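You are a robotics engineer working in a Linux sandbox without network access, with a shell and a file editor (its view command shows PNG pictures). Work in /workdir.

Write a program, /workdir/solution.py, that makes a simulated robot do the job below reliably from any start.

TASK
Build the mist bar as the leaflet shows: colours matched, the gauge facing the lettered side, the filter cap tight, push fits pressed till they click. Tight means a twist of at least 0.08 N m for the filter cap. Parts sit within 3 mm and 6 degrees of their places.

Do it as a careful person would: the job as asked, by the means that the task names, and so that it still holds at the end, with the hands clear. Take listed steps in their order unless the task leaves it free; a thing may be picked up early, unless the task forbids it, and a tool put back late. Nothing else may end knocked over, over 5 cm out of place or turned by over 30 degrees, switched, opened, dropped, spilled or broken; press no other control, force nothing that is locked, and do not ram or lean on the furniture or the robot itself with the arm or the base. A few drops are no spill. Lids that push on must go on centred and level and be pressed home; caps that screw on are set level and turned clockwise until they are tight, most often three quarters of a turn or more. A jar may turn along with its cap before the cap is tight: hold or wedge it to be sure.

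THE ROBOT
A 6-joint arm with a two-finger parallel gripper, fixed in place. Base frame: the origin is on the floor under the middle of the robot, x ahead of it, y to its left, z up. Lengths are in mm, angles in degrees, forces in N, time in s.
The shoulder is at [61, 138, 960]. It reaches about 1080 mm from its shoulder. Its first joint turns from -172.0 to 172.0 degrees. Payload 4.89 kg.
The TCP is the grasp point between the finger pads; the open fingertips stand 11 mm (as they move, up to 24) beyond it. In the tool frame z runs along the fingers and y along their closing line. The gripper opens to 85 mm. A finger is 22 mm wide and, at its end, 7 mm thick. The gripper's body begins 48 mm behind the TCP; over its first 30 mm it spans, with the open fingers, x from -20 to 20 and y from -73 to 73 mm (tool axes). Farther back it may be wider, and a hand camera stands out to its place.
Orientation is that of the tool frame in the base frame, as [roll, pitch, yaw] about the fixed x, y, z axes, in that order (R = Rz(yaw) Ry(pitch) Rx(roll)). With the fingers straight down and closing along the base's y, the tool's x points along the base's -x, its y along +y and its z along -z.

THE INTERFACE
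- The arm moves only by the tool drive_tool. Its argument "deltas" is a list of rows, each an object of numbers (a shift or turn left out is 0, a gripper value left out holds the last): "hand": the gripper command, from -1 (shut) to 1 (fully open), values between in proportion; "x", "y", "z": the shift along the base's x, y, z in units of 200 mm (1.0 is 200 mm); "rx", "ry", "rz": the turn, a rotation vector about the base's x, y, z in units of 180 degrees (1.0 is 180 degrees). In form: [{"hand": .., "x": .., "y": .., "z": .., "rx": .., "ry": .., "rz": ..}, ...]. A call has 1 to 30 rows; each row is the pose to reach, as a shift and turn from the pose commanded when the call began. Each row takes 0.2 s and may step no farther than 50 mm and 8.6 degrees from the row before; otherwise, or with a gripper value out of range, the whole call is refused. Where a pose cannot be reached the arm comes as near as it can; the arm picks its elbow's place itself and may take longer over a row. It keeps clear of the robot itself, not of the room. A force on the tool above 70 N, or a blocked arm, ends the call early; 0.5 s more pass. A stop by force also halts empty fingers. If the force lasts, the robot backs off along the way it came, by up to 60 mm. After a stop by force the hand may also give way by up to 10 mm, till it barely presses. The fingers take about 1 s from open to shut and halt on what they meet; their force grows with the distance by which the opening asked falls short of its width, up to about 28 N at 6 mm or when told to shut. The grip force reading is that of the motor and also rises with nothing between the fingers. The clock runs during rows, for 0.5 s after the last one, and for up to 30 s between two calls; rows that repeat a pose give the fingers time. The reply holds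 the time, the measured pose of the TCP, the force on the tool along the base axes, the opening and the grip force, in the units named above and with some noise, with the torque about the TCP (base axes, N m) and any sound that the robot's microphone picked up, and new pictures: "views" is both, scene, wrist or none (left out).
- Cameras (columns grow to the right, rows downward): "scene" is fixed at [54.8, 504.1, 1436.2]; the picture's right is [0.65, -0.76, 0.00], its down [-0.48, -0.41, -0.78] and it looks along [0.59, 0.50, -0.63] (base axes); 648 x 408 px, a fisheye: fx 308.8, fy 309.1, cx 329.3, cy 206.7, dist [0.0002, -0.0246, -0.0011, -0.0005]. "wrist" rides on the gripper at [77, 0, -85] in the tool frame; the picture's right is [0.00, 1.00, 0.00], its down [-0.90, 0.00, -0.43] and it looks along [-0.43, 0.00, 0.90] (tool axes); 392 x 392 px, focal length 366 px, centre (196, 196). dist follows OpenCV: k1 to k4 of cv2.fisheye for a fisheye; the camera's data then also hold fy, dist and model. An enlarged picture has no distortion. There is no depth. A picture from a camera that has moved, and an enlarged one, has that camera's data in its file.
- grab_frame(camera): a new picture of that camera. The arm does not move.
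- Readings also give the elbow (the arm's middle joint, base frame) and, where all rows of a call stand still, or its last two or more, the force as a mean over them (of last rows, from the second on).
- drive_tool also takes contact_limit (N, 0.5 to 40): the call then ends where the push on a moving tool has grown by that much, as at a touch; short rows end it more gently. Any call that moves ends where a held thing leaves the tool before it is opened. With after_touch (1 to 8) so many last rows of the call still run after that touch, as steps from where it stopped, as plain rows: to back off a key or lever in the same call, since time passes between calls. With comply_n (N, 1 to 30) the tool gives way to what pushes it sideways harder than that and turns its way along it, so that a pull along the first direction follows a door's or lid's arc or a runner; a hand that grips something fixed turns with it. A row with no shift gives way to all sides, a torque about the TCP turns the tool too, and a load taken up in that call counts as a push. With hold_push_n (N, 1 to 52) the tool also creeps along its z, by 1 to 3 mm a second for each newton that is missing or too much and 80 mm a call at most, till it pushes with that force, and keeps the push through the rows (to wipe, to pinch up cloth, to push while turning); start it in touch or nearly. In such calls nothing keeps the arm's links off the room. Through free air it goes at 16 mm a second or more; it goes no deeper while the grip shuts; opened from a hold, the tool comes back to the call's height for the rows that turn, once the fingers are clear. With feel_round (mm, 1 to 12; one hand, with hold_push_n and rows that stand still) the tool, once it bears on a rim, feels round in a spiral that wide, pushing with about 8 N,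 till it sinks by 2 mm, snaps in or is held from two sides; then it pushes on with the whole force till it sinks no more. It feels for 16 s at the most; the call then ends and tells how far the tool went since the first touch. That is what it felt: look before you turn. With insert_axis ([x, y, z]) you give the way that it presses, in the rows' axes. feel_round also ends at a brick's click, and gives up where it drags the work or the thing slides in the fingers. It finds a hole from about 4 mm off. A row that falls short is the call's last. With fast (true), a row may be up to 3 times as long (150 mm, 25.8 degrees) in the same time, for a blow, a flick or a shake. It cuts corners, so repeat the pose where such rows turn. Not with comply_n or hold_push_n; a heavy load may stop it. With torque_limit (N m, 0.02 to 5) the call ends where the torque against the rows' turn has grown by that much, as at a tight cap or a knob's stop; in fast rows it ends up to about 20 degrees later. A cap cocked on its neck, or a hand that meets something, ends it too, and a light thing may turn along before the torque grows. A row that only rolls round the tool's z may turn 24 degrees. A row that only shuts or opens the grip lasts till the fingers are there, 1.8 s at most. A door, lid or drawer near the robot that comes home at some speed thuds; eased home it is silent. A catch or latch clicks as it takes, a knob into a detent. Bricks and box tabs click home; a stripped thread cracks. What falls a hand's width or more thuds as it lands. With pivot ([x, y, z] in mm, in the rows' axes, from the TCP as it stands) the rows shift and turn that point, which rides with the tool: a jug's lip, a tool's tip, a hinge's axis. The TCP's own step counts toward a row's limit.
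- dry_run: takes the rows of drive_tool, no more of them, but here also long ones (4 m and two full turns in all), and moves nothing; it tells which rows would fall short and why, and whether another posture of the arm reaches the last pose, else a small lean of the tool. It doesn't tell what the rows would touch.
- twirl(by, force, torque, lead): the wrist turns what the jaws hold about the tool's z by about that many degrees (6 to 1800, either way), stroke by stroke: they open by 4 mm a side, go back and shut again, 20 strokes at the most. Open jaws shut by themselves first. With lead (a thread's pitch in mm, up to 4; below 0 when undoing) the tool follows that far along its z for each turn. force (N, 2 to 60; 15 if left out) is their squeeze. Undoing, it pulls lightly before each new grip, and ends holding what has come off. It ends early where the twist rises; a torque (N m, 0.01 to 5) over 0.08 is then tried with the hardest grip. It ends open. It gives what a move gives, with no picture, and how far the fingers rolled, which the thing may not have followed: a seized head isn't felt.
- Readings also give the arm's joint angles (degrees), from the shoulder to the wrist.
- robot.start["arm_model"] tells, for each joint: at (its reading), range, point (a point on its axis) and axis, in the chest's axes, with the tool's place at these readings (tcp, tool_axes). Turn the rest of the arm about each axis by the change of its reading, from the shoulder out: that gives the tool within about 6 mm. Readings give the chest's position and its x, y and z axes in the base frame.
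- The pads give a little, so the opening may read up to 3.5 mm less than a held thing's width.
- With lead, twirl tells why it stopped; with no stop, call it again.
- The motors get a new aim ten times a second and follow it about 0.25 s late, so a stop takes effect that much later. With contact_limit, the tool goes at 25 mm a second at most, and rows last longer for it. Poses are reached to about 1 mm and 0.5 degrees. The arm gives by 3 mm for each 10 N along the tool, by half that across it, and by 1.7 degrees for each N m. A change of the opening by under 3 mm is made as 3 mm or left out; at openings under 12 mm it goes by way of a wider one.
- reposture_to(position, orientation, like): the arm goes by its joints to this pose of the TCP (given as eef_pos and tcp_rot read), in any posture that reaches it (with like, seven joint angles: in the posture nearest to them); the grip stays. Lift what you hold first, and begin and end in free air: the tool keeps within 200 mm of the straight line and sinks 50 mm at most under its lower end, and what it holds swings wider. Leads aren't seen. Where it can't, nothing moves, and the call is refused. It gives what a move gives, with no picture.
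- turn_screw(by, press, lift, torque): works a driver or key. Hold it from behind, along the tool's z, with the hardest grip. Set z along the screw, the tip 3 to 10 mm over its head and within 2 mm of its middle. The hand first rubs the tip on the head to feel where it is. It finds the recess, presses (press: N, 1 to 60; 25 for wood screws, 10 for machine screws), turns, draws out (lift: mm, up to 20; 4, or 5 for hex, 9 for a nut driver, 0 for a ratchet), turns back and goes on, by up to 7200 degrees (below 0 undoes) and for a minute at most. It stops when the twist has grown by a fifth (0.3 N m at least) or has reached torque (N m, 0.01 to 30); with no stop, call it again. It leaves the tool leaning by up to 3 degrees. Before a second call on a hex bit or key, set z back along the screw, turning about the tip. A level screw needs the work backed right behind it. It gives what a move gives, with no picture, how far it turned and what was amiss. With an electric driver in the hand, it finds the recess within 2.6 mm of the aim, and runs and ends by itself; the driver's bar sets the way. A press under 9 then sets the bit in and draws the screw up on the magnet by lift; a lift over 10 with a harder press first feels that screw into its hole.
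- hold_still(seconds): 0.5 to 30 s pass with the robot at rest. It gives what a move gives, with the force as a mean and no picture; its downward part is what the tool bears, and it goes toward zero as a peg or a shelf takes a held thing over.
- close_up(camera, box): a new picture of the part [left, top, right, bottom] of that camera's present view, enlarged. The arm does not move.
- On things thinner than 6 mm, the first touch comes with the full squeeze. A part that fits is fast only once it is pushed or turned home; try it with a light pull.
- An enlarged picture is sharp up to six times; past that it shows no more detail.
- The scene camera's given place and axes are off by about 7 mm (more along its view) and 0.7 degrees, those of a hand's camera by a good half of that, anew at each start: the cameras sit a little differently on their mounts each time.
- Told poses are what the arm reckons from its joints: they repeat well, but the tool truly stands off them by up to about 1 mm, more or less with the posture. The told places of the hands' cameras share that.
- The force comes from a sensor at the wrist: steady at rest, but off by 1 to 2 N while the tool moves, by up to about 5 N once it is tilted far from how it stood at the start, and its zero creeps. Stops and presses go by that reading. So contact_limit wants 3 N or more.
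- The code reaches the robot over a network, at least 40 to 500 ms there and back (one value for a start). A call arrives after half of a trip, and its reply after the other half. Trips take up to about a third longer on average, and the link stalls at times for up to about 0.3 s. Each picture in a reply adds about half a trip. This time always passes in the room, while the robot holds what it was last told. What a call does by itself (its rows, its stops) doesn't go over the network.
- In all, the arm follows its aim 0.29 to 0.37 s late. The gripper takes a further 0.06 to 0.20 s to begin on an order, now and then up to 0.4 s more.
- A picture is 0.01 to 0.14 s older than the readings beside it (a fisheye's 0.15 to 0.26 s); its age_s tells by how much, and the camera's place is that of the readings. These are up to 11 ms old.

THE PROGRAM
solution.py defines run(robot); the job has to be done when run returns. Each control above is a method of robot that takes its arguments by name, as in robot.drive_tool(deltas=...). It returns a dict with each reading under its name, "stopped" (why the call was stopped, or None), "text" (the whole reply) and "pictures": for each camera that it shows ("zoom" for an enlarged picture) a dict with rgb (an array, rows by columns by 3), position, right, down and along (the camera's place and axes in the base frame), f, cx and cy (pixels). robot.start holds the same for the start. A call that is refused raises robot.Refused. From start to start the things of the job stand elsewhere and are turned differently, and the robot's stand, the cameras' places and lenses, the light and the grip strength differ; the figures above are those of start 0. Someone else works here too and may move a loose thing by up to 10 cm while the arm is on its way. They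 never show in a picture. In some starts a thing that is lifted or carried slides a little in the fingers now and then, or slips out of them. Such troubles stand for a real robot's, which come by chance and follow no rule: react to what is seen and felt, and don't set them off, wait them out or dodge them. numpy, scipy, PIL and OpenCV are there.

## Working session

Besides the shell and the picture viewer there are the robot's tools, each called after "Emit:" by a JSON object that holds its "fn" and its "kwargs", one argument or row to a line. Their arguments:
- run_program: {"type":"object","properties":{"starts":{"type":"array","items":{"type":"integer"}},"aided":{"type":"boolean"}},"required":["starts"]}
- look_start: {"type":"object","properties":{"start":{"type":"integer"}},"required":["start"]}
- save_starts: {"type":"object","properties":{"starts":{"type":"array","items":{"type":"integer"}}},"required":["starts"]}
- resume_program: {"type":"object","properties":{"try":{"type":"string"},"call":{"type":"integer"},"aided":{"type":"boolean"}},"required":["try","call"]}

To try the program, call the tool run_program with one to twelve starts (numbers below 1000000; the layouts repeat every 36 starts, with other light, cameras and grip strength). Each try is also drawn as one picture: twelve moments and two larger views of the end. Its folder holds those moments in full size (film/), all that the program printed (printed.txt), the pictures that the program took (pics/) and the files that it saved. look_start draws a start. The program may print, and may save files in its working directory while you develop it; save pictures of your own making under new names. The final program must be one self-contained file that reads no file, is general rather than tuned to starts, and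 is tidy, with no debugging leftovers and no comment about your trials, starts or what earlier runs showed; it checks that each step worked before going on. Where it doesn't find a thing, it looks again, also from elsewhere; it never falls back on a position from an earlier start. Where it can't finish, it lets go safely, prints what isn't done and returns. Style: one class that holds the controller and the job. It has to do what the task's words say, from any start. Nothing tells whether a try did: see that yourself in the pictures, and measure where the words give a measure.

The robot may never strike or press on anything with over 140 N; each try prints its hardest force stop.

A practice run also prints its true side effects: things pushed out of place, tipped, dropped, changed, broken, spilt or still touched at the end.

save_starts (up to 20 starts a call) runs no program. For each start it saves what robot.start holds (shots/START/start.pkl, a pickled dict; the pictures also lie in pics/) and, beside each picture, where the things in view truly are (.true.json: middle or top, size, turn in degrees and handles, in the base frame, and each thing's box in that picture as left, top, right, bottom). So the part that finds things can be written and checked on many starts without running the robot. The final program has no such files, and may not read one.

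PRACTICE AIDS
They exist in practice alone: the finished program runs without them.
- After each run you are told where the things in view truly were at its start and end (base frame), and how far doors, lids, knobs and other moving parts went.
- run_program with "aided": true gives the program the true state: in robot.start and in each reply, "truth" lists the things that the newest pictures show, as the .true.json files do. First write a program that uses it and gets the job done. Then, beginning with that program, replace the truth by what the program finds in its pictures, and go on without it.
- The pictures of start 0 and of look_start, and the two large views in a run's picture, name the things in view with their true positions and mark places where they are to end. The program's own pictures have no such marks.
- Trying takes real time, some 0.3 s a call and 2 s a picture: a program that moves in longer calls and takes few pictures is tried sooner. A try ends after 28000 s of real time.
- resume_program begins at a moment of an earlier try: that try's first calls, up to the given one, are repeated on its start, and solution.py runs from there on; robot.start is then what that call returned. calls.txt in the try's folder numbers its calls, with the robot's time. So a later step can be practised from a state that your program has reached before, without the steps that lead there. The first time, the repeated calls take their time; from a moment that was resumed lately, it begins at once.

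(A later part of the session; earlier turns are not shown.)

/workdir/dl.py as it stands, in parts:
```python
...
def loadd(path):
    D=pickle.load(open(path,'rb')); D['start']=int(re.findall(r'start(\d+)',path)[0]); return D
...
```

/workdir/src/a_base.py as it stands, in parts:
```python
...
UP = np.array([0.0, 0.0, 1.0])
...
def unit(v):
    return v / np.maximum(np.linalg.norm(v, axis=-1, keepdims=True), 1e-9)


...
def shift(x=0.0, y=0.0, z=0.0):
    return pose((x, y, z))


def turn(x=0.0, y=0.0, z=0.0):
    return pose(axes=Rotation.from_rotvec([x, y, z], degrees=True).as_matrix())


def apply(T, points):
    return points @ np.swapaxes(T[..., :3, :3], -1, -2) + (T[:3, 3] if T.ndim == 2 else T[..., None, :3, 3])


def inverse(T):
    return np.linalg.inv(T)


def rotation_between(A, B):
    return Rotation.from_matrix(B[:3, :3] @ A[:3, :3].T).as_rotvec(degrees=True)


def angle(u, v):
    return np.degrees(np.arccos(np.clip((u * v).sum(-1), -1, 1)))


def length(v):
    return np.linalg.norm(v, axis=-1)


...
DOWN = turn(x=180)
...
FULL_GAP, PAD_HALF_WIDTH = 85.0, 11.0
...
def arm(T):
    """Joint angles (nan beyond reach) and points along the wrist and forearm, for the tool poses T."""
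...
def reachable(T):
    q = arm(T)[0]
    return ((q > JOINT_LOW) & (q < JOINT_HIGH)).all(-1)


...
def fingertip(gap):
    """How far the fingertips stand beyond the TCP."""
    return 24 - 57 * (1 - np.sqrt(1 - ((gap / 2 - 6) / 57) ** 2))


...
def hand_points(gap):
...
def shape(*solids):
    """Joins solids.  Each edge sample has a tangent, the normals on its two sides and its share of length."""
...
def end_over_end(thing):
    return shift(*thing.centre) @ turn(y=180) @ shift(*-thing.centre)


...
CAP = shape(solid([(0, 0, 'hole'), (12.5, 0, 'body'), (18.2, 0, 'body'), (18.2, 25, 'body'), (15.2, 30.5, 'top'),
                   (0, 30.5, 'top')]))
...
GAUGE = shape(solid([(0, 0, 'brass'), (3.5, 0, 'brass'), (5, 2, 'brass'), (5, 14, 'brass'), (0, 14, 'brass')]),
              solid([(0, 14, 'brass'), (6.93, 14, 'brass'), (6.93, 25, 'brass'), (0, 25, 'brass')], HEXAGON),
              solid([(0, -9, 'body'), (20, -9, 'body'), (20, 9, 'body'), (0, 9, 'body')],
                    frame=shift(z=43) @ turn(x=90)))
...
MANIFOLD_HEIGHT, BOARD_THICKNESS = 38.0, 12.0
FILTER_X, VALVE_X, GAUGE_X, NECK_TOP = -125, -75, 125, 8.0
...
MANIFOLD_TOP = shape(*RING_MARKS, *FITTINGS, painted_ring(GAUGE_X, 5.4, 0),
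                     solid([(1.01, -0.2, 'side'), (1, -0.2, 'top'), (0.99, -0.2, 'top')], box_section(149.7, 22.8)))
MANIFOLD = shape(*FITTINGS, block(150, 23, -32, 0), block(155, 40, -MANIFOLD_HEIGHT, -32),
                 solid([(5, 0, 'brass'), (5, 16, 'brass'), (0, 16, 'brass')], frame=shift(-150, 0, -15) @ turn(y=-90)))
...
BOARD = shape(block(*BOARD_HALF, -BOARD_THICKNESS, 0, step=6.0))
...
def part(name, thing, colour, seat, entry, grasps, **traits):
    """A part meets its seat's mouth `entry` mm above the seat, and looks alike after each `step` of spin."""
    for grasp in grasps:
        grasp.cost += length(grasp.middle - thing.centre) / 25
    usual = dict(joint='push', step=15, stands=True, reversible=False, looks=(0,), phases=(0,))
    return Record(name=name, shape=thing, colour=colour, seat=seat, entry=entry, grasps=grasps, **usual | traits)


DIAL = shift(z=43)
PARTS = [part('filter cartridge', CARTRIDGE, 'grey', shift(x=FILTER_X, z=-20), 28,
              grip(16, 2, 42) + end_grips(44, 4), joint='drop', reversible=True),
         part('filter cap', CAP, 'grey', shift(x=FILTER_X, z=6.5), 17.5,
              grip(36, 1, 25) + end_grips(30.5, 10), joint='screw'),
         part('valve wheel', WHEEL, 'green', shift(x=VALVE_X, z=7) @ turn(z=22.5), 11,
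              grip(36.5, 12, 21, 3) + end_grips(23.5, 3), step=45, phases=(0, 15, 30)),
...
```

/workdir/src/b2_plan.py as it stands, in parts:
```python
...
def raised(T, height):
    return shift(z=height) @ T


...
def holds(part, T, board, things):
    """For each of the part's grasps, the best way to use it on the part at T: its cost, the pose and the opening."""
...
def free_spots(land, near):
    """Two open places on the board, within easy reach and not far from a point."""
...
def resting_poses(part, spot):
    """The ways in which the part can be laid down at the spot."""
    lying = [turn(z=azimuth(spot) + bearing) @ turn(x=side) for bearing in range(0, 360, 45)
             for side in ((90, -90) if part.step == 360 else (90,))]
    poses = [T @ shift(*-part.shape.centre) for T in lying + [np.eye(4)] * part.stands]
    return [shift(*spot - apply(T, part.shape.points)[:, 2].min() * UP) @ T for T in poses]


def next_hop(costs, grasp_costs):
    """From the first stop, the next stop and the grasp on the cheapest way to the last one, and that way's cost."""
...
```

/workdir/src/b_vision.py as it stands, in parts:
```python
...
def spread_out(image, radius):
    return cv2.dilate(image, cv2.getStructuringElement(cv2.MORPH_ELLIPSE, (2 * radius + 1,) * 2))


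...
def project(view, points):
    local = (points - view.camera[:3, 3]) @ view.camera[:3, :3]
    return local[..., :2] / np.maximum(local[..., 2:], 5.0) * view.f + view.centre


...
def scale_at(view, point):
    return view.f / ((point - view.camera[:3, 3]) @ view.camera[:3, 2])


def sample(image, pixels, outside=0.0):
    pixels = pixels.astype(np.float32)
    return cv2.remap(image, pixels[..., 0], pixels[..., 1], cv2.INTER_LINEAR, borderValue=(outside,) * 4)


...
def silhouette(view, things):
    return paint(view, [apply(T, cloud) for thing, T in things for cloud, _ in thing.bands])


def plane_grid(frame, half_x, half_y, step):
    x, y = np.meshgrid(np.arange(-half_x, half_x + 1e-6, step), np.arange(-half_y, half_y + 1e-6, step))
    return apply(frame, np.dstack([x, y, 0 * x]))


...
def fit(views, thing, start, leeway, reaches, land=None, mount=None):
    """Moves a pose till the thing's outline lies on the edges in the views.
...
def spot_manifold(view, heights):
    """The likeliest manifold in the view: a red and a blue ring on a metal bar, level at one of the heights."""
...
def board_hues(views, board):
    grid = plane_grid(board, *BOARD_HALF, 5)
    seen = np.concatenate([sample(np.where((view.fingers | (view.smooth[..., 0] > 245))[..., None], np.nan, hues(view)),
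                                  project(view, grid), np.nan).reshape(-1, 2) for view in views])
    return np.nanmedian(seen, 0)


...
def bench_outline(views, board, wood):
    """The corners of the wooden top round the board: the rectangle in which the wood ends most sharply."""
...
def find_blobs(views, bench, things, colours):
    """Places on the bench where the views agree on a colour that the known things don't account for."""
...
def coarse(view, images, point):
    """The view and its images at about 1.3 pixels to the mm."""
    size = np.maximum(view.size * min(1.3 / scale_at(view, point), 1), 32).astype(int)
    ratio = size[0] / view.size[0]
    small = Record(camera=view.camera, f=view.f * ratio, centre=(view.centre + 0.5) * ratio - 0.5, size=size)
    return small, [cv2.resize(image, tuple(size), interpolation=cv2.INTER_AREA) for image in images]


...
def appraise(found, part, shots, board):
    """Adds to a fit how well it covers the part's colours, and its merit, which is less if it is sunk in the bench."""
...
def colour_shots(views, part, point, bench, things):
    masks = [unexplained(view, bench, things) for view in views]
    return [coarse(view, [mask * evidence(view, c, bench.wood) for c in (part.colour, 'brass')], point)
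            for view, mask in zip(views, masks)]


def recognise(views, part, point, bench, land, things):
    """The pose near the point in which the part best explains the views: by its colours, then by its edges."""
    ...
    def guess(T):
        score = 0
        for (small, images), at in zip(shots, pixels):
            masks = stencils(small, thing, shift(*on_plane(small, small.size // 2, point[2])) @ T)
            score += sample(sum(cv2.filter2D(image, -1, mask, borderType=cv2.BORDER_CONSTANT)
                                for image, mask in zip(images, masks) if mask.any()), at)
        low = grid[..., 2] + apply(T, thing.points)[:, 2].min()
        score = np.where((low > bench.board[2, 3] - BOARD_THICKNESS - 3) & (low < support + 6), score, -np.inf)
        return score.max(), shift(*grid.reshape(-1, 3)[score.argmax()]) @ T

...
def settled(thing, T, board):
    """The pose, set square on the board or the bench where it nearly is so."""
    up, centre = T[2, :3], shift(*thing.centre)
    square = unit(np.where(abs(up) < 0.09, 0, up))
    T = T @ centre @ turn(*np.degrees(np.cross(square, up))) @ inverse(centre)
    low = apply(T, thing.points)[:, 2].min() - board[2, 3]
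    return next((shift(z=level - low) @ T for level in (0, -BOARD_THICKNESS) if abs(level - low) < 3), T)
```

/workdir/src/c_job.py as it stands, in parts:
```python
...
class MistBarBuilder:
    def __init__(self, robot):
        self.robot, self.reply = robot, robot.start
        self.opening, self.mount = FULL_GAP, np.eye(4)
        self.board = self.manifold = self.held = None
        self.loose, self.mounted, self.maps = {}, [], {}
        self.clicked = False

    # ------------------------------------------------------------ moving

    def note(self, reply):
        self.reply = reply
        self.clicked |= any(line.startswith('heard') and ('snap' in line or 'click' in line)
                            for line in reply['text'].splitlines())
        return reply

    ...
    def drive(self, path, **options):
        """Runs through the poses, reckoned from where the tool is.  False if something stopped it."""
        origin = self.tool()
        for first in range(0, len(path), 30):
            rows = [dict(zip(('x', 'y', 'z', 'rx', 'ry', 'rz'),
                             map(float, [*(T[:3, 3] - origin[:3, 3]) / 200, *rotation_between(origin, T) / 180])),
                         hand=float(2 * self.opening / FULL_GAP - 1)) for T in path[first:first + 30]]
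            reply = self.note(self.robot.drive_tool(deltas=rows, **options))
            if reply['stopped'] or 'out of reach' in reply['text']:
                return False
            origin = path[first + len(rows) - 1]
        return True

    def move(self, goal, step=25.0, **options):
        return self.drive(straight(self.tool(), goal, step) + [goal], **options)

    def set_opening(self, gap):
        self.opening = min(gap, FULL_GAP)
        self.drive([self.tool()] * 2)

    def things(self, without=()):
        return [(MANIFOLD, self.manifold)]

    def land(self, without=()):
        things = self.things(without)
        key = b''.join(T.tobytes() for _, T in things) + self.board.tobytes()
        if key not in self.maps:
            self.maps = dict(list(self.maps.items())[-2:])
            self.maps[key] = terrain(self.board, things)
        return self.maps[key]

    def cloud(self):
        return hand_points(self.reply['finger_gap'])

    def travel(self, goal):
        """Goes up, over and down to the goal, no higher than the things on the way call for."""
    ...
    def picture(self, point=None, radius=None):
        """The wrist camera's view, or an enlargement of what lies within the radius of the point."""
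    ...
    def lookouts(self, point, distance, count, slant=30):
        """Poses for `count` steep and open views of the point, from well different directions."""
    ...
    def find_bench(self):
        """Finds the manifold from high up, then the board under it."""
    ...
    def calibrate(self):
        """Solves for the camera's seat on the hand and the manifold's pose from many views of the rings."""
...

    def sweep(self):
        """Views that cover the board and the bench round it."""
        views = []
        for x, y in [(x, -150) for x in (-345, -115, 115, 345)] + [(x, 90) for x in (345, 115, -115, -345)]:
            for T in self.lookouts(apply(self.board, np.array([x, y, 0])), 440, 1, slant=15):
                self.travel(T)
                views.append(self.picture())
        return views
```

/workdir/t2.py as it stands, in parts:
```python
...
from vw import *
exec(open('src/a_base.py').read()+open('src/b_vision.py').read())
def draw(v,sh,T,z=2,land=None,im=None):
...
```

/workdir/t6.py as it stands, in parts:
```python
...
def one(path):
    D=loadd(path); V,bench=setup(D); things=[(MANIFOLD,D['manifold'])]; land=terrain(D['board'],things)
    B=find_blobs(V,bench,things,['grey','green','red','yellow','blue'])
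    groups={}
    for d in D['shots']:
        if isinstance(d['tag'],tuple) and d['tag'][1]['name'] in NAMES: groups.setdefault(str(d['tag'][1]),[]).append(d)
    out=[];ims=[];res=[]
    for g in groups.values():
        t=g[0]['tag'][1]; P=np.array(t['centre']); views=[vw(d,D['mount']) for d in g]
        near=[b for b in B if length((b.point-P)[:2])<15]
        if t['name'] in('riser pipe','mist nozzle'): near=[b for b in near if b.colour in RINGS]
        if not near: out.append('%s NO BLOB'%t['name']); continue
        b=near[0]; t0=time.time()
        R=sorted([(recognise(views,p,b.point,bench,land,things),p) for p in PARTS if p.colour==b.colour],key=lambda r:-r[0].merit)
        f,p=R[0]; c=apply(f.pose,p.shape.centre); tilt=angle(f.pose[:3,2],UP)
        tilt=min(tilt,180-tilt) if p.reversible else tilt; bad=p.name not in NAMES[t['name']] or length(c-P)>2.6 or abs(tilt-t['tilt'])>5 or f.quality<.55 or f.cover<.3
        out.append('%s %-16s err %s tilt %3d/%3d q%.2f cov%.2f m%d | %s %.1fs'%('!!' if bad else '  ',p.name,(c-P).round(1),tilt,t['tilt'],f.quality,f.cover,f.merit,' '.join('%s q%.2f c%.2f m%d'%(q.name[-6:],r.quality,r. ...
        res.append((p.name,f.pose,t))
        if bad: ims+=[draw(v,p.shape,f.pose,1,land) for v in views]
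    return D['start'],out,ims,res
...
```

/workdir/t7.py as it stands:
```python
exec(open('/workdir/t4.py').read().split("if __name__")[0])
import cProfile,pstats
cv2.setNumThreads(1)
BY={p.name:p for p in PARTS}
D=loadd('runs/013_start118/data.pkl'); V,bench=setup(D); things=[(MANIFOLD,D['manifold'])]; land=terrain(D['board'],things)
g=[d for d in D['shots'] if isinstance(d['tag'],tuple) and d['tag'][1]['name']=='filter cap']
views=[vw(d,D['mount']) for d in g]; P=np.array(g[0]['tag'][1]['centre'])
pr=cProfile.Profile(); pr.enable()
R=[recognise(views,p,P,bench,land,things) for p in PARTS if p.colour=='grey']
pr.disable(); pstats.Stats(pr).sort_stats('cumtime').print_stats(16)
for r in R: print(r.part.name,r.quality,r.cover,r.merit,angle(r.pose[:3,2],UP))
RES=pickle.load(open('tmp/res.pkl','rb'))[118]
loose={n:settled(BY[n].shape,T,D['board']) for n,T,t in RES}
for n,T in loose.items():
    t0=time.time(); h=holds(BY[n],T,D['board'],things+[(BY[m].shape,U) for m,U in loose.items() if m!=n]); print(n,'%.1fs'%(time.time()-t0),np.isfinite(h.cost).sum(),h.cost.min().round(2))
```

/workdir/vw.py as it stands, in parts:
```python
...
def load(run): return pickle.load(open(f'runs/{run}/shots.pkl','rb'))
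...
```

```bash
cd /workdir; python - <<'E'
s=open('src/b_vision.py').read()
s=s.replace('''            score += sample(sum(cv2.filter2D(image, -1, mask, borderType=cv2.BORDER_CONSTANT)
                                for image, mask in zip(images, masks) if mask.any()), at)
''','''            x, y, w, h = cv2.boundingRect(np.pad(sum(masks) > 0, ((0, 1), (0, 1))).astype(np.uint8))
            score += sample(sum(cv2.filter2D(image, -1, mask[y:y + h, x:x + w], anchor=(w // 2, h // 2),
                                             borderType=cv2.BORDER_CONSTANT)
                                for image, mask in zip(images, masks) if mask.any()),
                            at + (x + w // 2, y + h // 2) - small.size // 2)
''').replace("np.pad(sum(masks) > 0, ((0, 1), (0, 1))).astype(np.uint8)","sum(masks).astype(np.uint8)")
s=s.replace("about 1.3 pixels to the mm","about a pixel to the mm").replace("min(1.3 / scale_at(view, point), 1)","min(1 / scale_at(view, point), 1)")
s+='''

def face_forward(gauge, views, board):
    """The gauge's pose with -y out of its face: the dial is much whiter than the bench, the back is darker."""
    votes = 0.0
    for view, side in product(views, (1, -1)):
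        face = gauge @ DIAL @ turn(x=90 * side) @ shift(z=9)
        facing = unit(view.camera[:3, 3] - face[:3, 3]) @ face[:3, 2]
        dial, around = (np.nanmedian(sample(view.smooth[..., 2], project(view, grid), np.nan)) for grid in
                        (plane_grid(face, 11, 11, 1), plane_grid(shift(*face[:2, 3], board[2, 3]), 45, 45, 3)))
        votes += side * max(facing, 0) * np.clip(np.nan_to_num(np.log(dial / around)), -0.5, 0.5)
    return gauge if votes > 0 else gauge @ turn(z=180)
'''
open('src/b_vision.py','w').write(s)

s=open('src/a_base.py').read()
s=s.replace('''    """A part meets its seat's mouth `entry` mm above the seat, and looks alike after each `step` of spin."""''',
'''    """A part meets its seat's mouth `entry` mm above the seat and is let go `short` mm above it.

    It looks alike after each `step` of spin; `looks` and `phases` are the spins that the search for it tries.
    """''')
s=s.replace("usual = dict(joint='push', step=15,","usual = dict(joint='push', short=0, step=15,")
s=s.replace("joint='drop', reversible=True","joint='drop', short=13, reversible=True")
s=s.replace("shift(x=FILTER_X, z=6.5), 17.5,","shift(x=FILTER_X, z=0.8), 23,").replace("joint='screw'","joint='screw', short=5.5")
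s+="PARTS = {each.name: each for each in PARTS}\n"
open('src/a_base.py','w').write(s)

s=open('src/c_job.py').read()
s=s.replace('''        self.board = self.manifold = self.held = None
''','''        self.board = self.bench = self.manifold = self.held = None
''').replace('''        self.clicked = False

''','''        self.clicked, self.zero = False, np.zeros(3)
        self.doubts = {name: np.array([grasp.cost for grasp in part.grasps]) for name, part in PARTS.items()}

''',1)
s=s.replace('''        return [(MANIFOLD, self.manifold)]
''','''        poses = {name: self.manifold @ PARTS[name].seat for name in self.mounted} | self.loose
        return [(MANIFOLD, self.manifold)] + [(PARTS[name].shape, T) for name, T in poses.items() if name not in without]
''')
s=s.replace('''        return hand_points(self.reply['finger_gap'])
''','''        """Points on the hand and on what it holds, in the tool frame."""
        other = hand_points(self.opening) if self.held is None else apply(self.held.pose, self.held.shape.skin[::7])
        return np.concatenate([hand_points(self.reply['finger_gap']), other])
''')
a=s.index('    def sweep(self)')
s=s[:a]+'''    def look_over(self, points, slant=15):
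        """A wide view of each of the points."""
        views, self.opening = [], FULL_GAP
        for point in points:
            for T in self.lookouts(point, 440, 1, slant):
                self.travel(T)
                views.append(self.picture())
        return views

    def sweep(self, columns=4):
        """Views that cover the board and the bench round it."""
        xs = np.linspace(-345, 345, columns)
        return self.look_over(apply(self.board, np.array([(x, -150, 0) for x in xs] + [(x, 90, 0) for x in xs[::-1]])))

    def look_closely(self, point, radius=55):
        views, self.opening = [], FULL_GAP
        for T in self.lookouts(point, 250, 2):
            self.travel(T)
            views.append(self.picture(point, radius))
        return views

    def get_bearings(self):
        """Finds the bench and the manifold, calibrates the camera and takes stock of the parts."""
        if not any(self.find_bench() and self.calibrate() for _ in range(3)):
            return False
        views = self.sweep()
        self.board = fit(views, BOARD, self.board, (8, 8, 0.01, 0.01, 0.01, 2), (12, 8, 5, 3, 2, 2), self.land()).pose
        wood = board_hues(views, self.board)
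        self.bench = Record(board=self.board, wood=wood, corners=bench_outline(views, self.board, wood))
        self.take_stock(views)
        return True

    def missing(self):
        return [part for name, part in PARTS.items() if name not in self.loose and name not in self.mounted]

    def take_stock(self, views):
        """Looks closely at whatever in the views may be a missing part."""
        for blob in find_blobs(views, self.bench, self.things(), {part.colour for part in self.missing()})[:24]:
            explained = any(length(apply(T, thing.skin) - blob.point).min() < 9 for thing, T in self.things())
            if not explained and any(part.colour == blob.colour for part in self.missing()):
                self.identify(self.look_closely(blob.point), blob.point, blob.colour)

    def identify(self, views, point, colour):
        rivals = [part for name, part in PARTS.items() if part.colour == colour and name not in self.mounted]
        if views:
            found = max((recognise(views, part, point, self.bench, self.land(), self.things()) for part in rivals),
                        key=lambda found: found.merit)
            if found.quality > 0.45 and found.cover > 0.05:
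                T = settled(found.part.shape, found.pose, self.board)
                self.loose[found.part.name] = face_forward(T, views, self.board) if found.part.shape is GAUGE else T

    def search(self, part, near):
        """Looks for a part round the place where it was last, then all over the bench."""
        for look in (lambda: self.look_over([] if near is None else [near]), self.sweep, lambda: self.sweep(5)):
            views = look()
            if views:
                self.take_stock(views)
            if part.name in self.loose:
                return True
        return False

    def track_manifold(self, views):
        """Corrects the manifold's pose from the views.  False if it isn't about where it was."""
        start = raised(self.manifold, self.board[2, 3] + MANIFOLD_HEIGHT - self.manifold[2, 3])
        found = fit(views, MANIFOLD_TOP, start, (1.5, 1.5, 0.15, 0.01, 0.01, 0.7), (4, 3, 2, 1.5, 1, 0.7), self.land())
        if found.quality > 0.4:
            self.manifold = found.pose
        return found.quality > 0.4

    def find_manifold(self):
        """Finds the manifold anew after it has been moved."""
        for slant in (10, 30):
            views = self.look_over([self.manifold[:3, 3]], slant)
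            before, self.manifold = self.manifold, spot_manifold(views[0], [self.manifold[2, 3]]).pose
            if self.track_manifold(views + self.look_closely(self.manifold[:3, 3], 130)):
                return True
            self.manifold = before
        return False

    # ------------------------------------------------------------ handling

    def plan(self, part):
        """The next move of a part on its way to its seat: a grasp, and where to put the part with it."""
        seat, things = self.manifold @ part.seat, self.things([part.name])
        stops = [self.loose[part.name], raised(seat, part.short)]
        options = [holds(part, T, self.board, things) for T in stops]
        stop, grasp, cost = next_hop(np.array([o.cost for o in options]), self.doubts[part.name])
        if cost > 13:
            halts = [T for spot in free_spots(self.land([part.name]), stops[0][:3, 3]) for T in resting_poses(part, spot)]
            if part.shape is GAUGE:
                halts += [raised(seat, 1) @ turn(z=spin) for spin in range(30, 360, 30)]
            stops[1:1], options[1:1] = halts, [holds(part, T, self.board, things) for T in halts]
            stop, grasp, cost = next_hop(np.array([o.cost for o in options]), self.doubts[part.name])
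        if not np.isfinite(cost):
            return None
        self.doubts[part.name][grasp] += 0.5
        start, end = (Record(pose=o.poses[grasp], opening=o.openings[grasp]) for o in (options[0], options[stop]))
        return Record(grasp=part.grasps[grasp], start=start, end=end, final=stop == len(stops) - 1,
                      on_manifold=length((stops[stop] - seat)[:2, 3]) < 1)

    def clear_of(self, thing, T, tool, margin):
        """The tool pose, raised till the hand is above the thing."""
        lowest = apply(tool, hand_points(self.opening))[:, 2].min()
        return raised(tool, max(apply(T, thing.points)[:, 2].max() + margin - lowest, 20))

    def force(self):
        return np.array(self.reply['contact_force']) - self.zero

    def tare(self):
        self.drive([self.tool()] * 3)
        self.zero = np.array(self.reply['contact_force'])

    def lower(self, goal):
        """Goes down to the goal or to the first touch, and tells how far above the goal it ended."""
        self.move(goal, 5, contact_limit=4)
        return self.tool()[2, 3] - goal[2, 3]

    def holding(self):
        return self.held is not None and -4.5 < self.reply['finger_gap'] - self.held.width < 3

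    def let_go(self, opening):
        """Opens the fingers and draws them up clear of the part.  Tells where the part was left."""
        thing, T = self.held.shape, self.tool() @ self.held.pose
        self.held = None
        self.set_opening(opening)
        self.move(self.clear_of(thing, T, self.tool(), 12), 12)
        return T

    def pick(self, part, plan):
        """Checks from close above that the part is still there, grips it and lifts it."""
        T, self.opening = self.loose[part.name], plan.start.opening
        goal = plan.start.pose @ plan.grasp.pose
        self.travel(self.clear_of(part.shape, T, goal, 10))
        centre = apply(T, part.shape.centre)
        views = [self.picture(centre, part.shape.radius + 15)]
        del self.loose[part.name]
        found = fit(views, part.shape, T, (2, 2, 0.1, 0.1, 0.1, 5), (4, 3, 2, 1.5, 1, 0.7), self.land())
        appraise(found, part, colour_shots(views, part, centre, self.bench, self.things()), self.board)
        if found.quality < 0.4 or found.cover < 0 or length(apply(found.pose, part.shape.centre) - centre) > 6:
            return False
        goal = found.pose @ inverse(T) @ goal
        self.move(self.clear_of(part.shape, found.pose, goal, 8))
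        short = self.lower(goal)
        if self.reply['stopped']:
            self.move(raised(self.tool(), 1.0))
        self.held = Record(shape=part.shape, width=plan.grasp.width,
                           pose=inverse(self.tool()) @ goal @ inverse(plan.grasp.pose))
        if short < 2.5:
            self.set_opening(0)
            if self.holding() and self.move(raised(self.tool(), 32), 5, contact_limit=6):
                return True
        self.let_go(plan.start.opening)
        return False

    def measure_held(self, part):
        """Corrects the part's pose in the fingers, where it may have slid or swung."""
        tool = self.tool()
        T = tool @ self.held.pose
        view = self.picture(apply(T, part.shape.centre), part.shape.radius + 10)
        view.camera, view.told = inverse(tool) @ view.camera, inverse(tool) @ view.told
        found = fit([view], part.shape, self.held.pose, (1.5, 0.5, 1.5, 1, 3, 1), (4, 3, 2, 1.5, 1, 0.7, 0.5))
        if found.quality > 0.4:
            self.held.pose = found.pose

    def aim(self, part, plan):
        """Carries the part over its place and measures both.  Gives the tool pose that brings them together."""
        place, local = plan.end.pose, inverse(self.manifold) @ plan.end.pose
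        height = part.entry - part.short + 9 if plan.on_manifold else 12
        self.travel(raised(place @ inverse(self.held.pose), height))
        if not self.holding():
            return None
        self.measure_held(part)
        if plan.on_manifold:
            view = self.picture()
            view.fingers |= spread_out(silhouette(view, [(part.shape, self.tool() @ self.held.pose)]), 4)
            self.track_manifold([view])
            place = self.manifold @ local
        goal = place @ inverse(self.held.pose)
        self.move(raised(goal, height - 6), 6)
        return goal

    def nudge(self, down):
        """One short step down, giving way to what pushes sideways."""
        side = np.clip(0.1 * self.force()[:2], -0.8, 0.8)
        self.drive([shift(*side, -down) @ self.tool()] * 3)

    def ease_in(self, goal, push):
        """Steps down till the goal is reached, the push is, or a click is heard.  Tells how far is left."""
        for _ in range(24):
            left = self.tool()[2, 3] - goal[2, 3]
            if self.clicked or left < 0.3 or self.force()[2] > push or not self.holding():
                break
            self.nudge(min(left + 0.3, 2.0))
        return left

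    def ease_off(self):
        for _ in range(6):
            if self.force()[2] > 3:
                self.nudge(-0.3 * self.force()[2])

    def insert(self, part, goal, press):
        """Feels the part into its seat, and with `press` pushes it home."""
        self.tare()
        self.clicked, mouth = False, part.entry - part.short
        self.lower(goal)
        left = self.ease_in(goal, 8)
        if left > mouth - 3.5 and self.holding():
            self.drive([self.tool()] * 2, hold_push_n=10, feel_round=4, insert_axis=[0, 0, -1])
            self.ease_in(goal, 8)
        if press and self.tool()[2, 3] - goal[2, 3] < mouth - 3.5:
            self.ease_in(raised(goal, -4), 32)
        self.ease_off()

    def put(self, part, plan):
        """Brings the held part to the plan's place and lets go.  Tells where it was left."""
        goal = self.aim(part, plan)
        if goal is not None and plan.on_manifold:
            self.insert(part, goal, plan.final and part.joint == 'push')
        elif goal is not None:
            self.lower(raised(goal, -3))
        return self.let_go(plan.end.opening)

    def tighten(self, cap):
        """Takes the cap from straight above and turns it till the twist rises."""
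        top = self.manifold @ shift(FILTER_X, 0, 13 + fingertip(36))
        tools = np.array([top @ turn(z=spin) @ DOWN for spin in range(0, 360, 15)])
        tools = tools[reachable(tools)]
        if not len(tools):
            return False
        goal, self.opening = tools[abs(arm(tools)[0][:, 5]).argmin()], 52.0
        self.travel(raised(goal, 35))
        tight = False
        if self.lower(goal) < 3:
            self.set_opening(0)
            for _ in range(6):
                if not tight:
                    reply = self.note(self.robot.twirl(by=720, force=20, torque=0.2, lead=2))
                    tight = 'rose to the torque' in reply['text']
        self.set_opening(56)
        self.move(raised(self.tool(), 40), 12)
        return tight

    def seen_at_seat(self, part, fast):
        """Looks whether the part is at its seat.  If it is there but not fast, it counts as loose."""
        point = apply(self.manifold @ part.seat, part.shape.centre)
        views = self.look_closely(point, 75)
        if not self.track_manifold(views) and self.find_manifold():
            views = self.look_closely(apply(self.manifold @ part.seat, part.shape.centre), 75)
        seat = self.manifold @ part.seat
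        fits = [fit(views, part.shape, raised(seat, height), (1.5, 1.5, 3, 3, 3, 8), (4, 3, 2, 1.5, 1, 0.7), self.land())
                for height in (0, 6)]
        found = max(fits, key=lambda found: found.quality)
        miss = length(apply(found.pose, part.shape.centre) - apply(seat, part.shape.centre))
        if found.quality > 0.45 and fast and miss < 2.5:
            self.mounted.append(part.name)
        elif found.quality > 0.45:
            self.loose[part.name] = found.pose
        return part.name in self.mounted

    # ------------------------------------------------------------ the job

    def add(self, part):
        """Brings one part to its seat and makes it fast; after a mishap it looks for the part and tries again."""
        last = None
        for _ in range(9):
            if part.name not in self.loose and not self.search(part, last):
                return False
            last, plan = apply(self.loose[part.name], part.shape.centre), self.plan(part)
            if plan is None:
                del self.loose[part.name]
            elif self.pick(part, plan):
                T = self.put(part, plan)
                last = apply(T, part.shape.centre)
                if not plan.final:
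                    self.loose[part.name] = plan.end.pose
                    continue
                fast = self.tighten(part) if part.joint == 'screw' else self.clicked or part.joint == 'drop'
                if self.seen_at_seat(part, fast):
                    return True
        return False

    def withdraw(self):
        self.move(raised(self.tool(), 120))

    def build(self):
        try:
            if self.get_bearings():
                all(self.add(part) for part in PARTS.values())
                self.withdraw()
        except self.robot.Refused as refusal:
            print('The robot refused:', refusal)
        left = [name for name in PARTS if name not in self.mounted]
        print('Not done: ' + ', '.join(left) if left else 'The mist bar is built.')


def run(robot):
    MistBarBuilder(robot).build()
'''
open('src/c_job.py','w').write(s)
E
sed -i 's/for p in PARTS}/for p in PARTS.values()}/; s/for p in PARTS if/for p in PARTS.values() if/' t6.py t7.py
OMP_NUM_THREADS=1 python t7.py | cut -c1-150 | grep -v '^$' | sed -n '1p;20,24p'
cat > t8.py <<'E'
exec(open('/workdir/t4.py').read().split("if __name__")[0])
from multiprocessing import Pool
cv2.setNumThreads(1)
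RES=pickle.load(open('tmp/res.pkl','rb'))
def one(st):
    D=loadd(glob.glob('runs/01[23]_start%d/data.pkl'%st)[0]); b=MistBarBuilder(Record(start={})); b.board=D['board']; b.manifold=D['manifold']
    for n,T,t in RES[st]:
        if n=='filter cap' and T[2,2]<-.9: T=shift(z=4)@T@end_over_end(CAP)
        T=settled(PARTS[n].shape,T,b.board)
        if n=='gauge' and T[2,1]<0: T=T@turn(z=180)
        b.loose[n]=T
    o=['%d:'%st]; t0=time.time()
    for n,p in PARTS.items():
        s=n.split()[0][0]+n.split()[-1][:3]
        for k in range(4):
            pl=b.plan(p)
            if pl is None: s+=' NONE'; break
            tl=[angle((e.pose@pl.grasp.pose)[:3,2],-UP) for e in (pl.start,pl.end)]
            s+=' %d>%d%s/%.1f%s'%(*tl,'e' if abs(pl.grasp.pose[2,1])>.9 else '',pl.grasp.cost,'' if pl.final else 'P' if pl.on_manifold else 'U' if pl.end.pose[2,2]>.9 else 'L')
            if pl.final: break
            b.loose[n]=pl.end.pose
        del b.loose[n]; b.mounted.append(n); o.append(s+' |')
    return ' '.join(o)+' %ds'%(time.time()-t0)
if __name__=='__main__':
    for r in Pool(2).imap(one,list(RES)[:int(sys.argv[1])]): print(r)
E
time OMP_NUM_THREADS=1 python t8.py 8
```

```text
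         414606 function calls (414597 primitive calls) in 8.960 seconds
     1610    0.007    0.000    0.560    0.000 <string>:53(length)
filter cartridge 0.16660104351939806 0.88057643 250.47619352205 30.917733170932593
filter cap 0.756535342471854 0.43539596 1013.5713310872383 0.1610866692051829
gauge 0.14884920025466652 0.40448183 339.4575256915604 178.12722071180315
filter cartridge 3.8s 383 0.0
21: fcar 0>0/1.4 | fcap 0>0/1.1 | vwhe 0>0/1.8 | rris 52>38/4.9 | yris 0>0/1.5 | bris 14>15/1.6 | rnoz 44>45/3.6L 51>38/2.3 | ynoz NONE | bnoz 29>60/2.7 | ggau 45>45/1.8P 0>0/1.4 | 104s
108: fcar 38>51/3.2 | fcap 10>14/1.2 | vwhe 39>51/1.8 | rris 0>0/2.3L 37>51/2.9 | yris 0>0/1.5 | bris 15>14/1.6 | rnoz 45>45/2.3 | ynoz NONE | bnoz 44>44/2.3 | ggau 52>38/1.9 | 79s
109: fcar 0>0/1.4 | fcap 9>14/1.3 | vwhe 0>0/1.8 | rris 0>0/2.1L 37>52/2.9 | yris 0>0/1.5 | bris 15>14/1.6 | rnoz 51>38/2.3 | ynoz 37>52/2.5 | bnoz 52>38/2.3 | ggau 0>0/2.8L 44>45/1.8P 0>0/1.4 | 115s
111: fcar 0>0/1.4 | fcap 0>0/1.1 | vwhe 30>30/1.8 | rris 0>0e/3.6L 59>30/2.7 | yris 0>0/1.5 | bris 15>15/1.6 | rnoz 30>0e/3.1L 44>44/2.3 | ynoz 0>0e/2.9L 51>38/2.3 | bnoz 44>45/2.3 | ggau 38>52/1.8 | 94s
113: fcar 0>0/1.4 | fcap 0>0/1.1 | vwhe 0>0/1.8 | rris 29>59/2.9 | yris 0>0/1.5 | bris 15>14/1.6 | rnoz 29>60/3.0 | ynoz 38>51/2.5 | bnoz 0>0/1.8L 51>37/2.3 | ggau 57>44/2.2P 0>0/1.4 | 111s
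116: fcar 0>0/1.4 | fcap 0>0/1.1 | vwhe 5>0/2.0 | rris 29>60/2.9 | yris 0>0/1.5 | bris 14>14/1.6 | rnoz 51>37/2.3 | ynoz 51>37/2.3 | bnoz 38>51/2.5 | ggau 45>44/1.8 | 42s
118: fcar 0>0/1.4 | fcap 0>0/1.1 | vwhe 15>15/2.1 | rris 0>0/2.1L 37>52/2.9 | yris 0>0/1.5 | bris 14>14/1.6 | rnoz 51>38/2.3 | ynoz 30>60/2.4 | bnoz 38>52/3.8 | ggau 45>45/1.8P 0>0/1.4 | 109s
122: fcar 0>0/1.4 | fcap 0>0/1.1 | vwhe 0>0/1.8 | rris 51>38/4.9 | yris 0>0/1.5 | bris 15>14/1.6 | rnoz 37>52/2.5 | ynoz 44>45/4.3L 51>38/2.3 | bnoz 52>37/2.3 | ggau 20>29/3.0L 59>29/2.1 | 112s
real	7m2.548s
user	11m32.977s
sys	0m11.587s
```

```bash
cd /workdir; cat > src/dev_log.py <<'E'


import pickle, time, traceback, sys
LOG=open('log.txt','w'); FITS=[]; B=[None]; PICS=[]
def log(*a): print('%6.1f'%B[0].reply['clock'],*a,file=LOG,flush=True)
def r1(v,n=1): return np.round(np.asarray(v,float),n).tolist()
def desc(T): return r1(np.r_[T[:3,3],np.degrees(np.arctan2(T[1,0],T[0,0])),angle(T[:3,2],UP)])
def shapename(s):
    return next((n for n,p in PARTS.items() if p.shape is s),None) or next(n for n,v in globals().items() if v is s)
_mv=make_view
def make_view(picture,mount,gap):
    v=_mv(picture,mount,gap); d={k:x for k,x in picture.items() if k!='rgb'}; d['png']=cv2.imencode('.png',np.asarray(picture['rgb']))[1]; d['gap']=gap; d['tag']=B[0].reply['clock']; d['mount']=mount
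    v.id=len(PICS); PICS.append(d); return v
_fit=fit
def fit(views,thing,start,leeway,reaches,land=None,mount=None):
    f=_fit(views,thing,start,leeway,reaches,land,mount); fr=sys._getframe(1); who=fr.f_code.co_name
    while who.startswith('<'): fr=fr.f_back; who=fr.f_code.co_name
    if who!='recognise':
        FITS.append(dict(who=who,ids=[v.id for v in views],cams=[v.camera.copy() for v in views],masks=[cv2.imencode('.png',v.fingers)[1] for v in views],thing=shapename(thing),start=start,pose=f.pose,q=f.quality,leeway=leeway,reaches=reaches,clock=B[0].reply['clock'],things=[(shapename(s),T) for s,T in B[0].things()] if land is not None else None,board=B[0].board))
        log('  fit#%d'%(len(FITS)-1),who,shapename(thing),'q%.2f'%f.quality,'shown %d'%f.shown,'d',r1(apply(f.pose,thing.centre)-apply(start,thing.centre)),'rot',r1(rotation_between(start,f.pose)))
    return f
_rec=recognise
def recognise(views,part,point,bench,land,things):
    f=_rec(views,part,point,bench,land,things)
    log('  rec',part.name,'q%.2f c%.2f m%d'%(f.quality,f.cover,f.merit),r1(apply(f.pose,part.shape.centre)),'tilt %d'%angle(f.pose[:3,2],UP),'pics',[v.id for v in views]); return f
class Spy:
    def __init__(s,r): s.r=r; s.start=r.start; s.Refused=r.Refused; s.n=0
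    def __getattr__(s,n):
        def call(**k):
            s.n+=1; reply=getattr(s.r,n)(**k); t=reply['text']
            odd=[l for l in t.splitlines() if l.startswith(('heard','stopped')) or 'out of reach' in l or 'felt' in l or 'rolled' in l]
            if odd or 'feel_round' in k: log('    call',s.n,n,'|'.join(odd)[:300] if 'feel_round' not in k else t[-400:].replace('\n','|'),'F',r1(reply['contact_force']),'gap',reply['finger_gap'])
            return reply
        return call
def wrap(name,show=lambda s,a,r:r):
    f=getattr(MistBarBuilder,name)
    def g(s,*a,**k):
        r=f(s,*a,**k)
        try: log('[%d]'%s.robot.n,name,*[x.name for x in a if hasattr(x,'name')],show(s,a,r))
        except Exception as e: log(name,'logerr',e)
        return r
    setattr(MistBarBuilder,name,g)
def showplan(s,a,p):
    if p is None: return None
    tl=[angle((e.pose@p.grasp.pose)[:3,2],-UP) for e in (p.start,p.end)]
    return 'tilt %d>%d w%.0f cost%.1f open %d,%d %s'%(*tl,p.grasp.width,p.grasp.cost,p.start.opening,p.end.opening,'final' if p.final else 'port' if p.on_manifold else 'halt %s'%desc(p.end.pose))
STATES={}
def snap(s,a,r):
    STATES[s.robot.n]={k:(dict(v) if isinstance(v,dict) else list(v) if isinstance(v,list) else v) for k,v in vars(s).items() if k in('opening','mount','board','bench','manifold','loose','mounted')}
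    dump(); return r
def dump(): pickle.dump(dict(pics=PICS,fits=FITS,states=STATES),open('data.pkl','wb'))
for n in ('find_bench','search','pick','tighten','seen_at_seat','find_manifold'): wrap(n)
wrap('add',snap); wrap('get_bearings',lambda s,a,r:(snap(s,a,r),[p.name for p in s.missing()]))
wrap('calibrate',lambda s,a,r:(r,desc(s.manifold),r1(s.mount[:3,3]),r1(rotation_between(np.eye(4),s.mount),2)))
wrap('plan',showplan); wrap('lower',lambda s,a,r:(r1(r),'F',r1(s.force()),'gap',s.reply['finger_gap']))
wrap('nudge',lambda s,a,r:('z',r1(s.reply['eef_pos']),'F',r1(s.force())))
wrap('ease_in',lambda s,a,r:r1(r)); wrap('put',lambda s,a,r:'left at %s'%desc(inverse(s.manifold)@r))
def run(robot):
    b=B[0]=MistBarBuilder(Spy(robot)); t0=time.process_time()
    try:
        if RESUME:
            b.robot.start=dict(robot.start,pictures={'wrist':dict(f=RESUME[2],cx=196,cy=196,rgb=np.zeros((392,392,3)))})
            vars(b).update(pickle.load(open(RESUME[0],'rb'))['states'][RESUME[1]]); b.robot.n=RESUME[1]
            b.get_bearings=lambda:True; _add=b.add; b.add=lambda p: p.name in b.mounted or _add(p)
        b.build()
    except Exception: traceback.print_exc(); log(traceback.format_exc())
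    log('end cpu %.0f'%(time.process_time()-t0)); dump()
RESUME=None
E
cat > mk.sh <<'E'
cd /workdir; cat src/a_base.py src/b_vision.py src/b2_plan.py src/c_job.py > final.py; cat final.py src/dev_log.py > solution.py; [ -n "$1" ] && echo "RESUME=$1" >> solution.py; python -m py_compile solution.py; wc -l final.py
E
sh mk.sh
```

```text
1283 final.py
```

Emit:
{"fn": "run_program", "kwargs": {
  "starts": [152,149,158]
}}

```text
start 152: the program ran to its end; ended at 1256 s after 429 calls; force stops 0; side effects: none; picture: runs/014_start152/film.png
truly, at the start (base frame, mm): mist bar manifold middle [545.0, 516.0, 760.0], turned 158.0 degrees; filter cartridge middle [430.0, 716.0, 754.0], turned 70.0 degrees; riser pipe middle [725.0, 320.0, 739.0], turned 70.0 degrees; mist nozzle middle [790.0, 288.0, 741.0], turned 85.0 degrees; riser pipe middle [735.0, 243.0, 763.0], turned -47.0 degrees; mist nozzle middle [619.0, 220.0, 741.0], turned 50.0 degrees; riser pipe middle [776.0, 199.0, 769.0], turned -47.0 degrees; mist nozzle middle [496.0, 342.0, 741.0], turned 44.0 degrees; filter cap middle [327.0, 602.0, 747.0], turned 64.0 degrees; valve wheel middle [763.0, 513.0, 732.0], turned -45.0 degrees; pressure gauge middle [349.0, 501.0, 741.0], turned 34.0 degrees
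truly, at the end (base frame, mm): mist bar manifold middle [545.0, 515.0, 760.0], turned 158.0 degrees; riser pipe middle [564.0, 508.0, 782.0], turned 97.0 degrees; mist nozzle middle [564.0, 508.0, 811.0], turned -112.0 degrees; riser pipe middle [517.0, 526.0, 788.0], turned -41.0 degrees; mist nozzle middle [517.0, 526.0, 823.0], turned -124.0 degrees; riser pipe middle [471.0, 545.0, 794.0], turned -29.0 degrees; mist nozzle middle [470.0, 545.0, 835.0], turned -148.0 degrees; filter cap middle [656.0, 471.0, 786.0], turned 8.0 degrees; valve wheel middle [610.0, 489.0, 789.0], turned -67.0 degrees; pressure gauge middle [283.0, 636.0, 741.0], turned 161.0 degrees; mist bar board middle [573.0, 468.0, 732.0], turned -47.0 degrees
truly, parts that move: saucers drawer slides from 0 (shut) to 270 (open) mm: 0 at the start, 0 to 0 on the way, 0 at the end
Not done: gauge

start 149: the program ran to its end; ended at 1228 s after 399 calls; force stops 0; side effects: none; picture: runs/014_start149/film.png
truly, at the start (base frame, mm): mist bar manifold middle [595.0, 453.0, 760.0], turned -56.0 degrees; riser pipe middle [758.0, 228.0, 739.0], turned -128.0 degrees; mist nozzle middle [697.0, 143.0, 729.0], turned -117.0 degrees; riser pipe middle [809.0, 245.0, 763.0], turned -45.0 degrees; mist nozzle middle [746.0, 143.0, 742.0], turned -88.0 degrees; riser pipe middle [851.0, 202.0, 769.0], turned -45.0 degrees; mist nozzle middle [816.0, 493.0, 741.0], turned -169.0 degrees; valve wheel middle [748.0, 486.0, 743.0], turned -137.0 degrees; pressure gauge middle [483.0, 381.0, 737.0], turned 19.0 degrees
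truly, at the end (base frame, mm): mist bar manifold middle [595.0, 452.0, 760.0], turned -56.0 degrees; riser pipe middle [584.0, 469.0, 782.0], turned -25.0 degrees; mist nozzle middle [584.0, 469.0, 811.0], turned -74.0 degrees; riser pipe middle [612.0, 427.0, 788.0], turned -16.0 degrees; mist nozzle middle [612.0, 428.0, 824.0], turned -105.0 degrees; riser pipe middle [640.0, 386.0, 794.0], turned -26.0 degrees; mist nozzle middle [639.0, 386.0, 835.0], turned -165.0 degrees; filter cap middle [529.0, 552.0, 786.0], turned 114.0 degrees; valve wheel middle [556.0, 510.0, 789.0], turned -57.0 degrees; pressure gauge middle [667.0, 344.0, 788.0], turned -56.0 degrees; mist bar board middle [640.0, 465.0, 732.0], turned -45.0 degrees
The mist bar is built.

start 158: the program ran to its end; ended at 1311 s after 461 calls; force stops 0; side effects: none; picture: runs/014_start158/film.png
truly, at the start (base frame, mm): mist bar manifold middle [578.0, 518.0, 760.0], turned -45.0 degrees; filter cartridge middle [259.0, 660.0, 754.0], turned 156.0 degrees; riser pipe middle [713.0, 288.0, 739.0], turned -170.0 degrees; mist nozzle middle [825.0, 341.0, 741.0], turned -102.0 degrees; riser pipe middle [759.0, 301.0, 763.0], turned -45.0 degrees; mist nozzle middle [554.0, 311.0, 729.0], turned 0.0 degrees; riser pipe middle [801.0, 259.0, 769.0], turned -45.0 degrees; mist nozzle middle [749.0, 220.0, 741.0], turned -125.0 degrees; filter cap middle [274.0, 579.0, 735.0], turned 106.0 degrees; valve wheel middle [570.0, 684.0, 743.0], turned 126.0 degrees; pressure gauge middle [357.0, 512.0, 737.0], turned 40.0 degrees
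truly, at the end (base frame, mm): mist bar manifold middle [579.0, 518.0, 760.0], turned -45.0 degrees; riser pipe middle [565.0, 532.0, 782.0], turned -102.0 degrees; mist nozzle middle [565.0, 532.0, 811.0], turned 115.0 degrees; riser pipe middle [600.0, 497.0, 788.0], turned -53.0 degrees; mist nozzle middle [600.0, 497.0, 823.0], turned -78.0 degrees; riser pipe middle [636.0, 462.0, 794.0], turned -55.0 degrees; mist nozzle middle [636.0, 462.0, 835.0], turned -15.0 degrees; filter cap middle [494.0, 603.0, 786.0], turned 85.0 degrees; valve wheel middle [530.0, 568.0, 789.0], turned 45.0 degrees; pressure gauge middle [671.0, 426.0, 788.0], turned -45.0 degrees; mist bar board middle [589.0, 521.0, 732.0], turned -45.0 degrees
Not done: gauge
```

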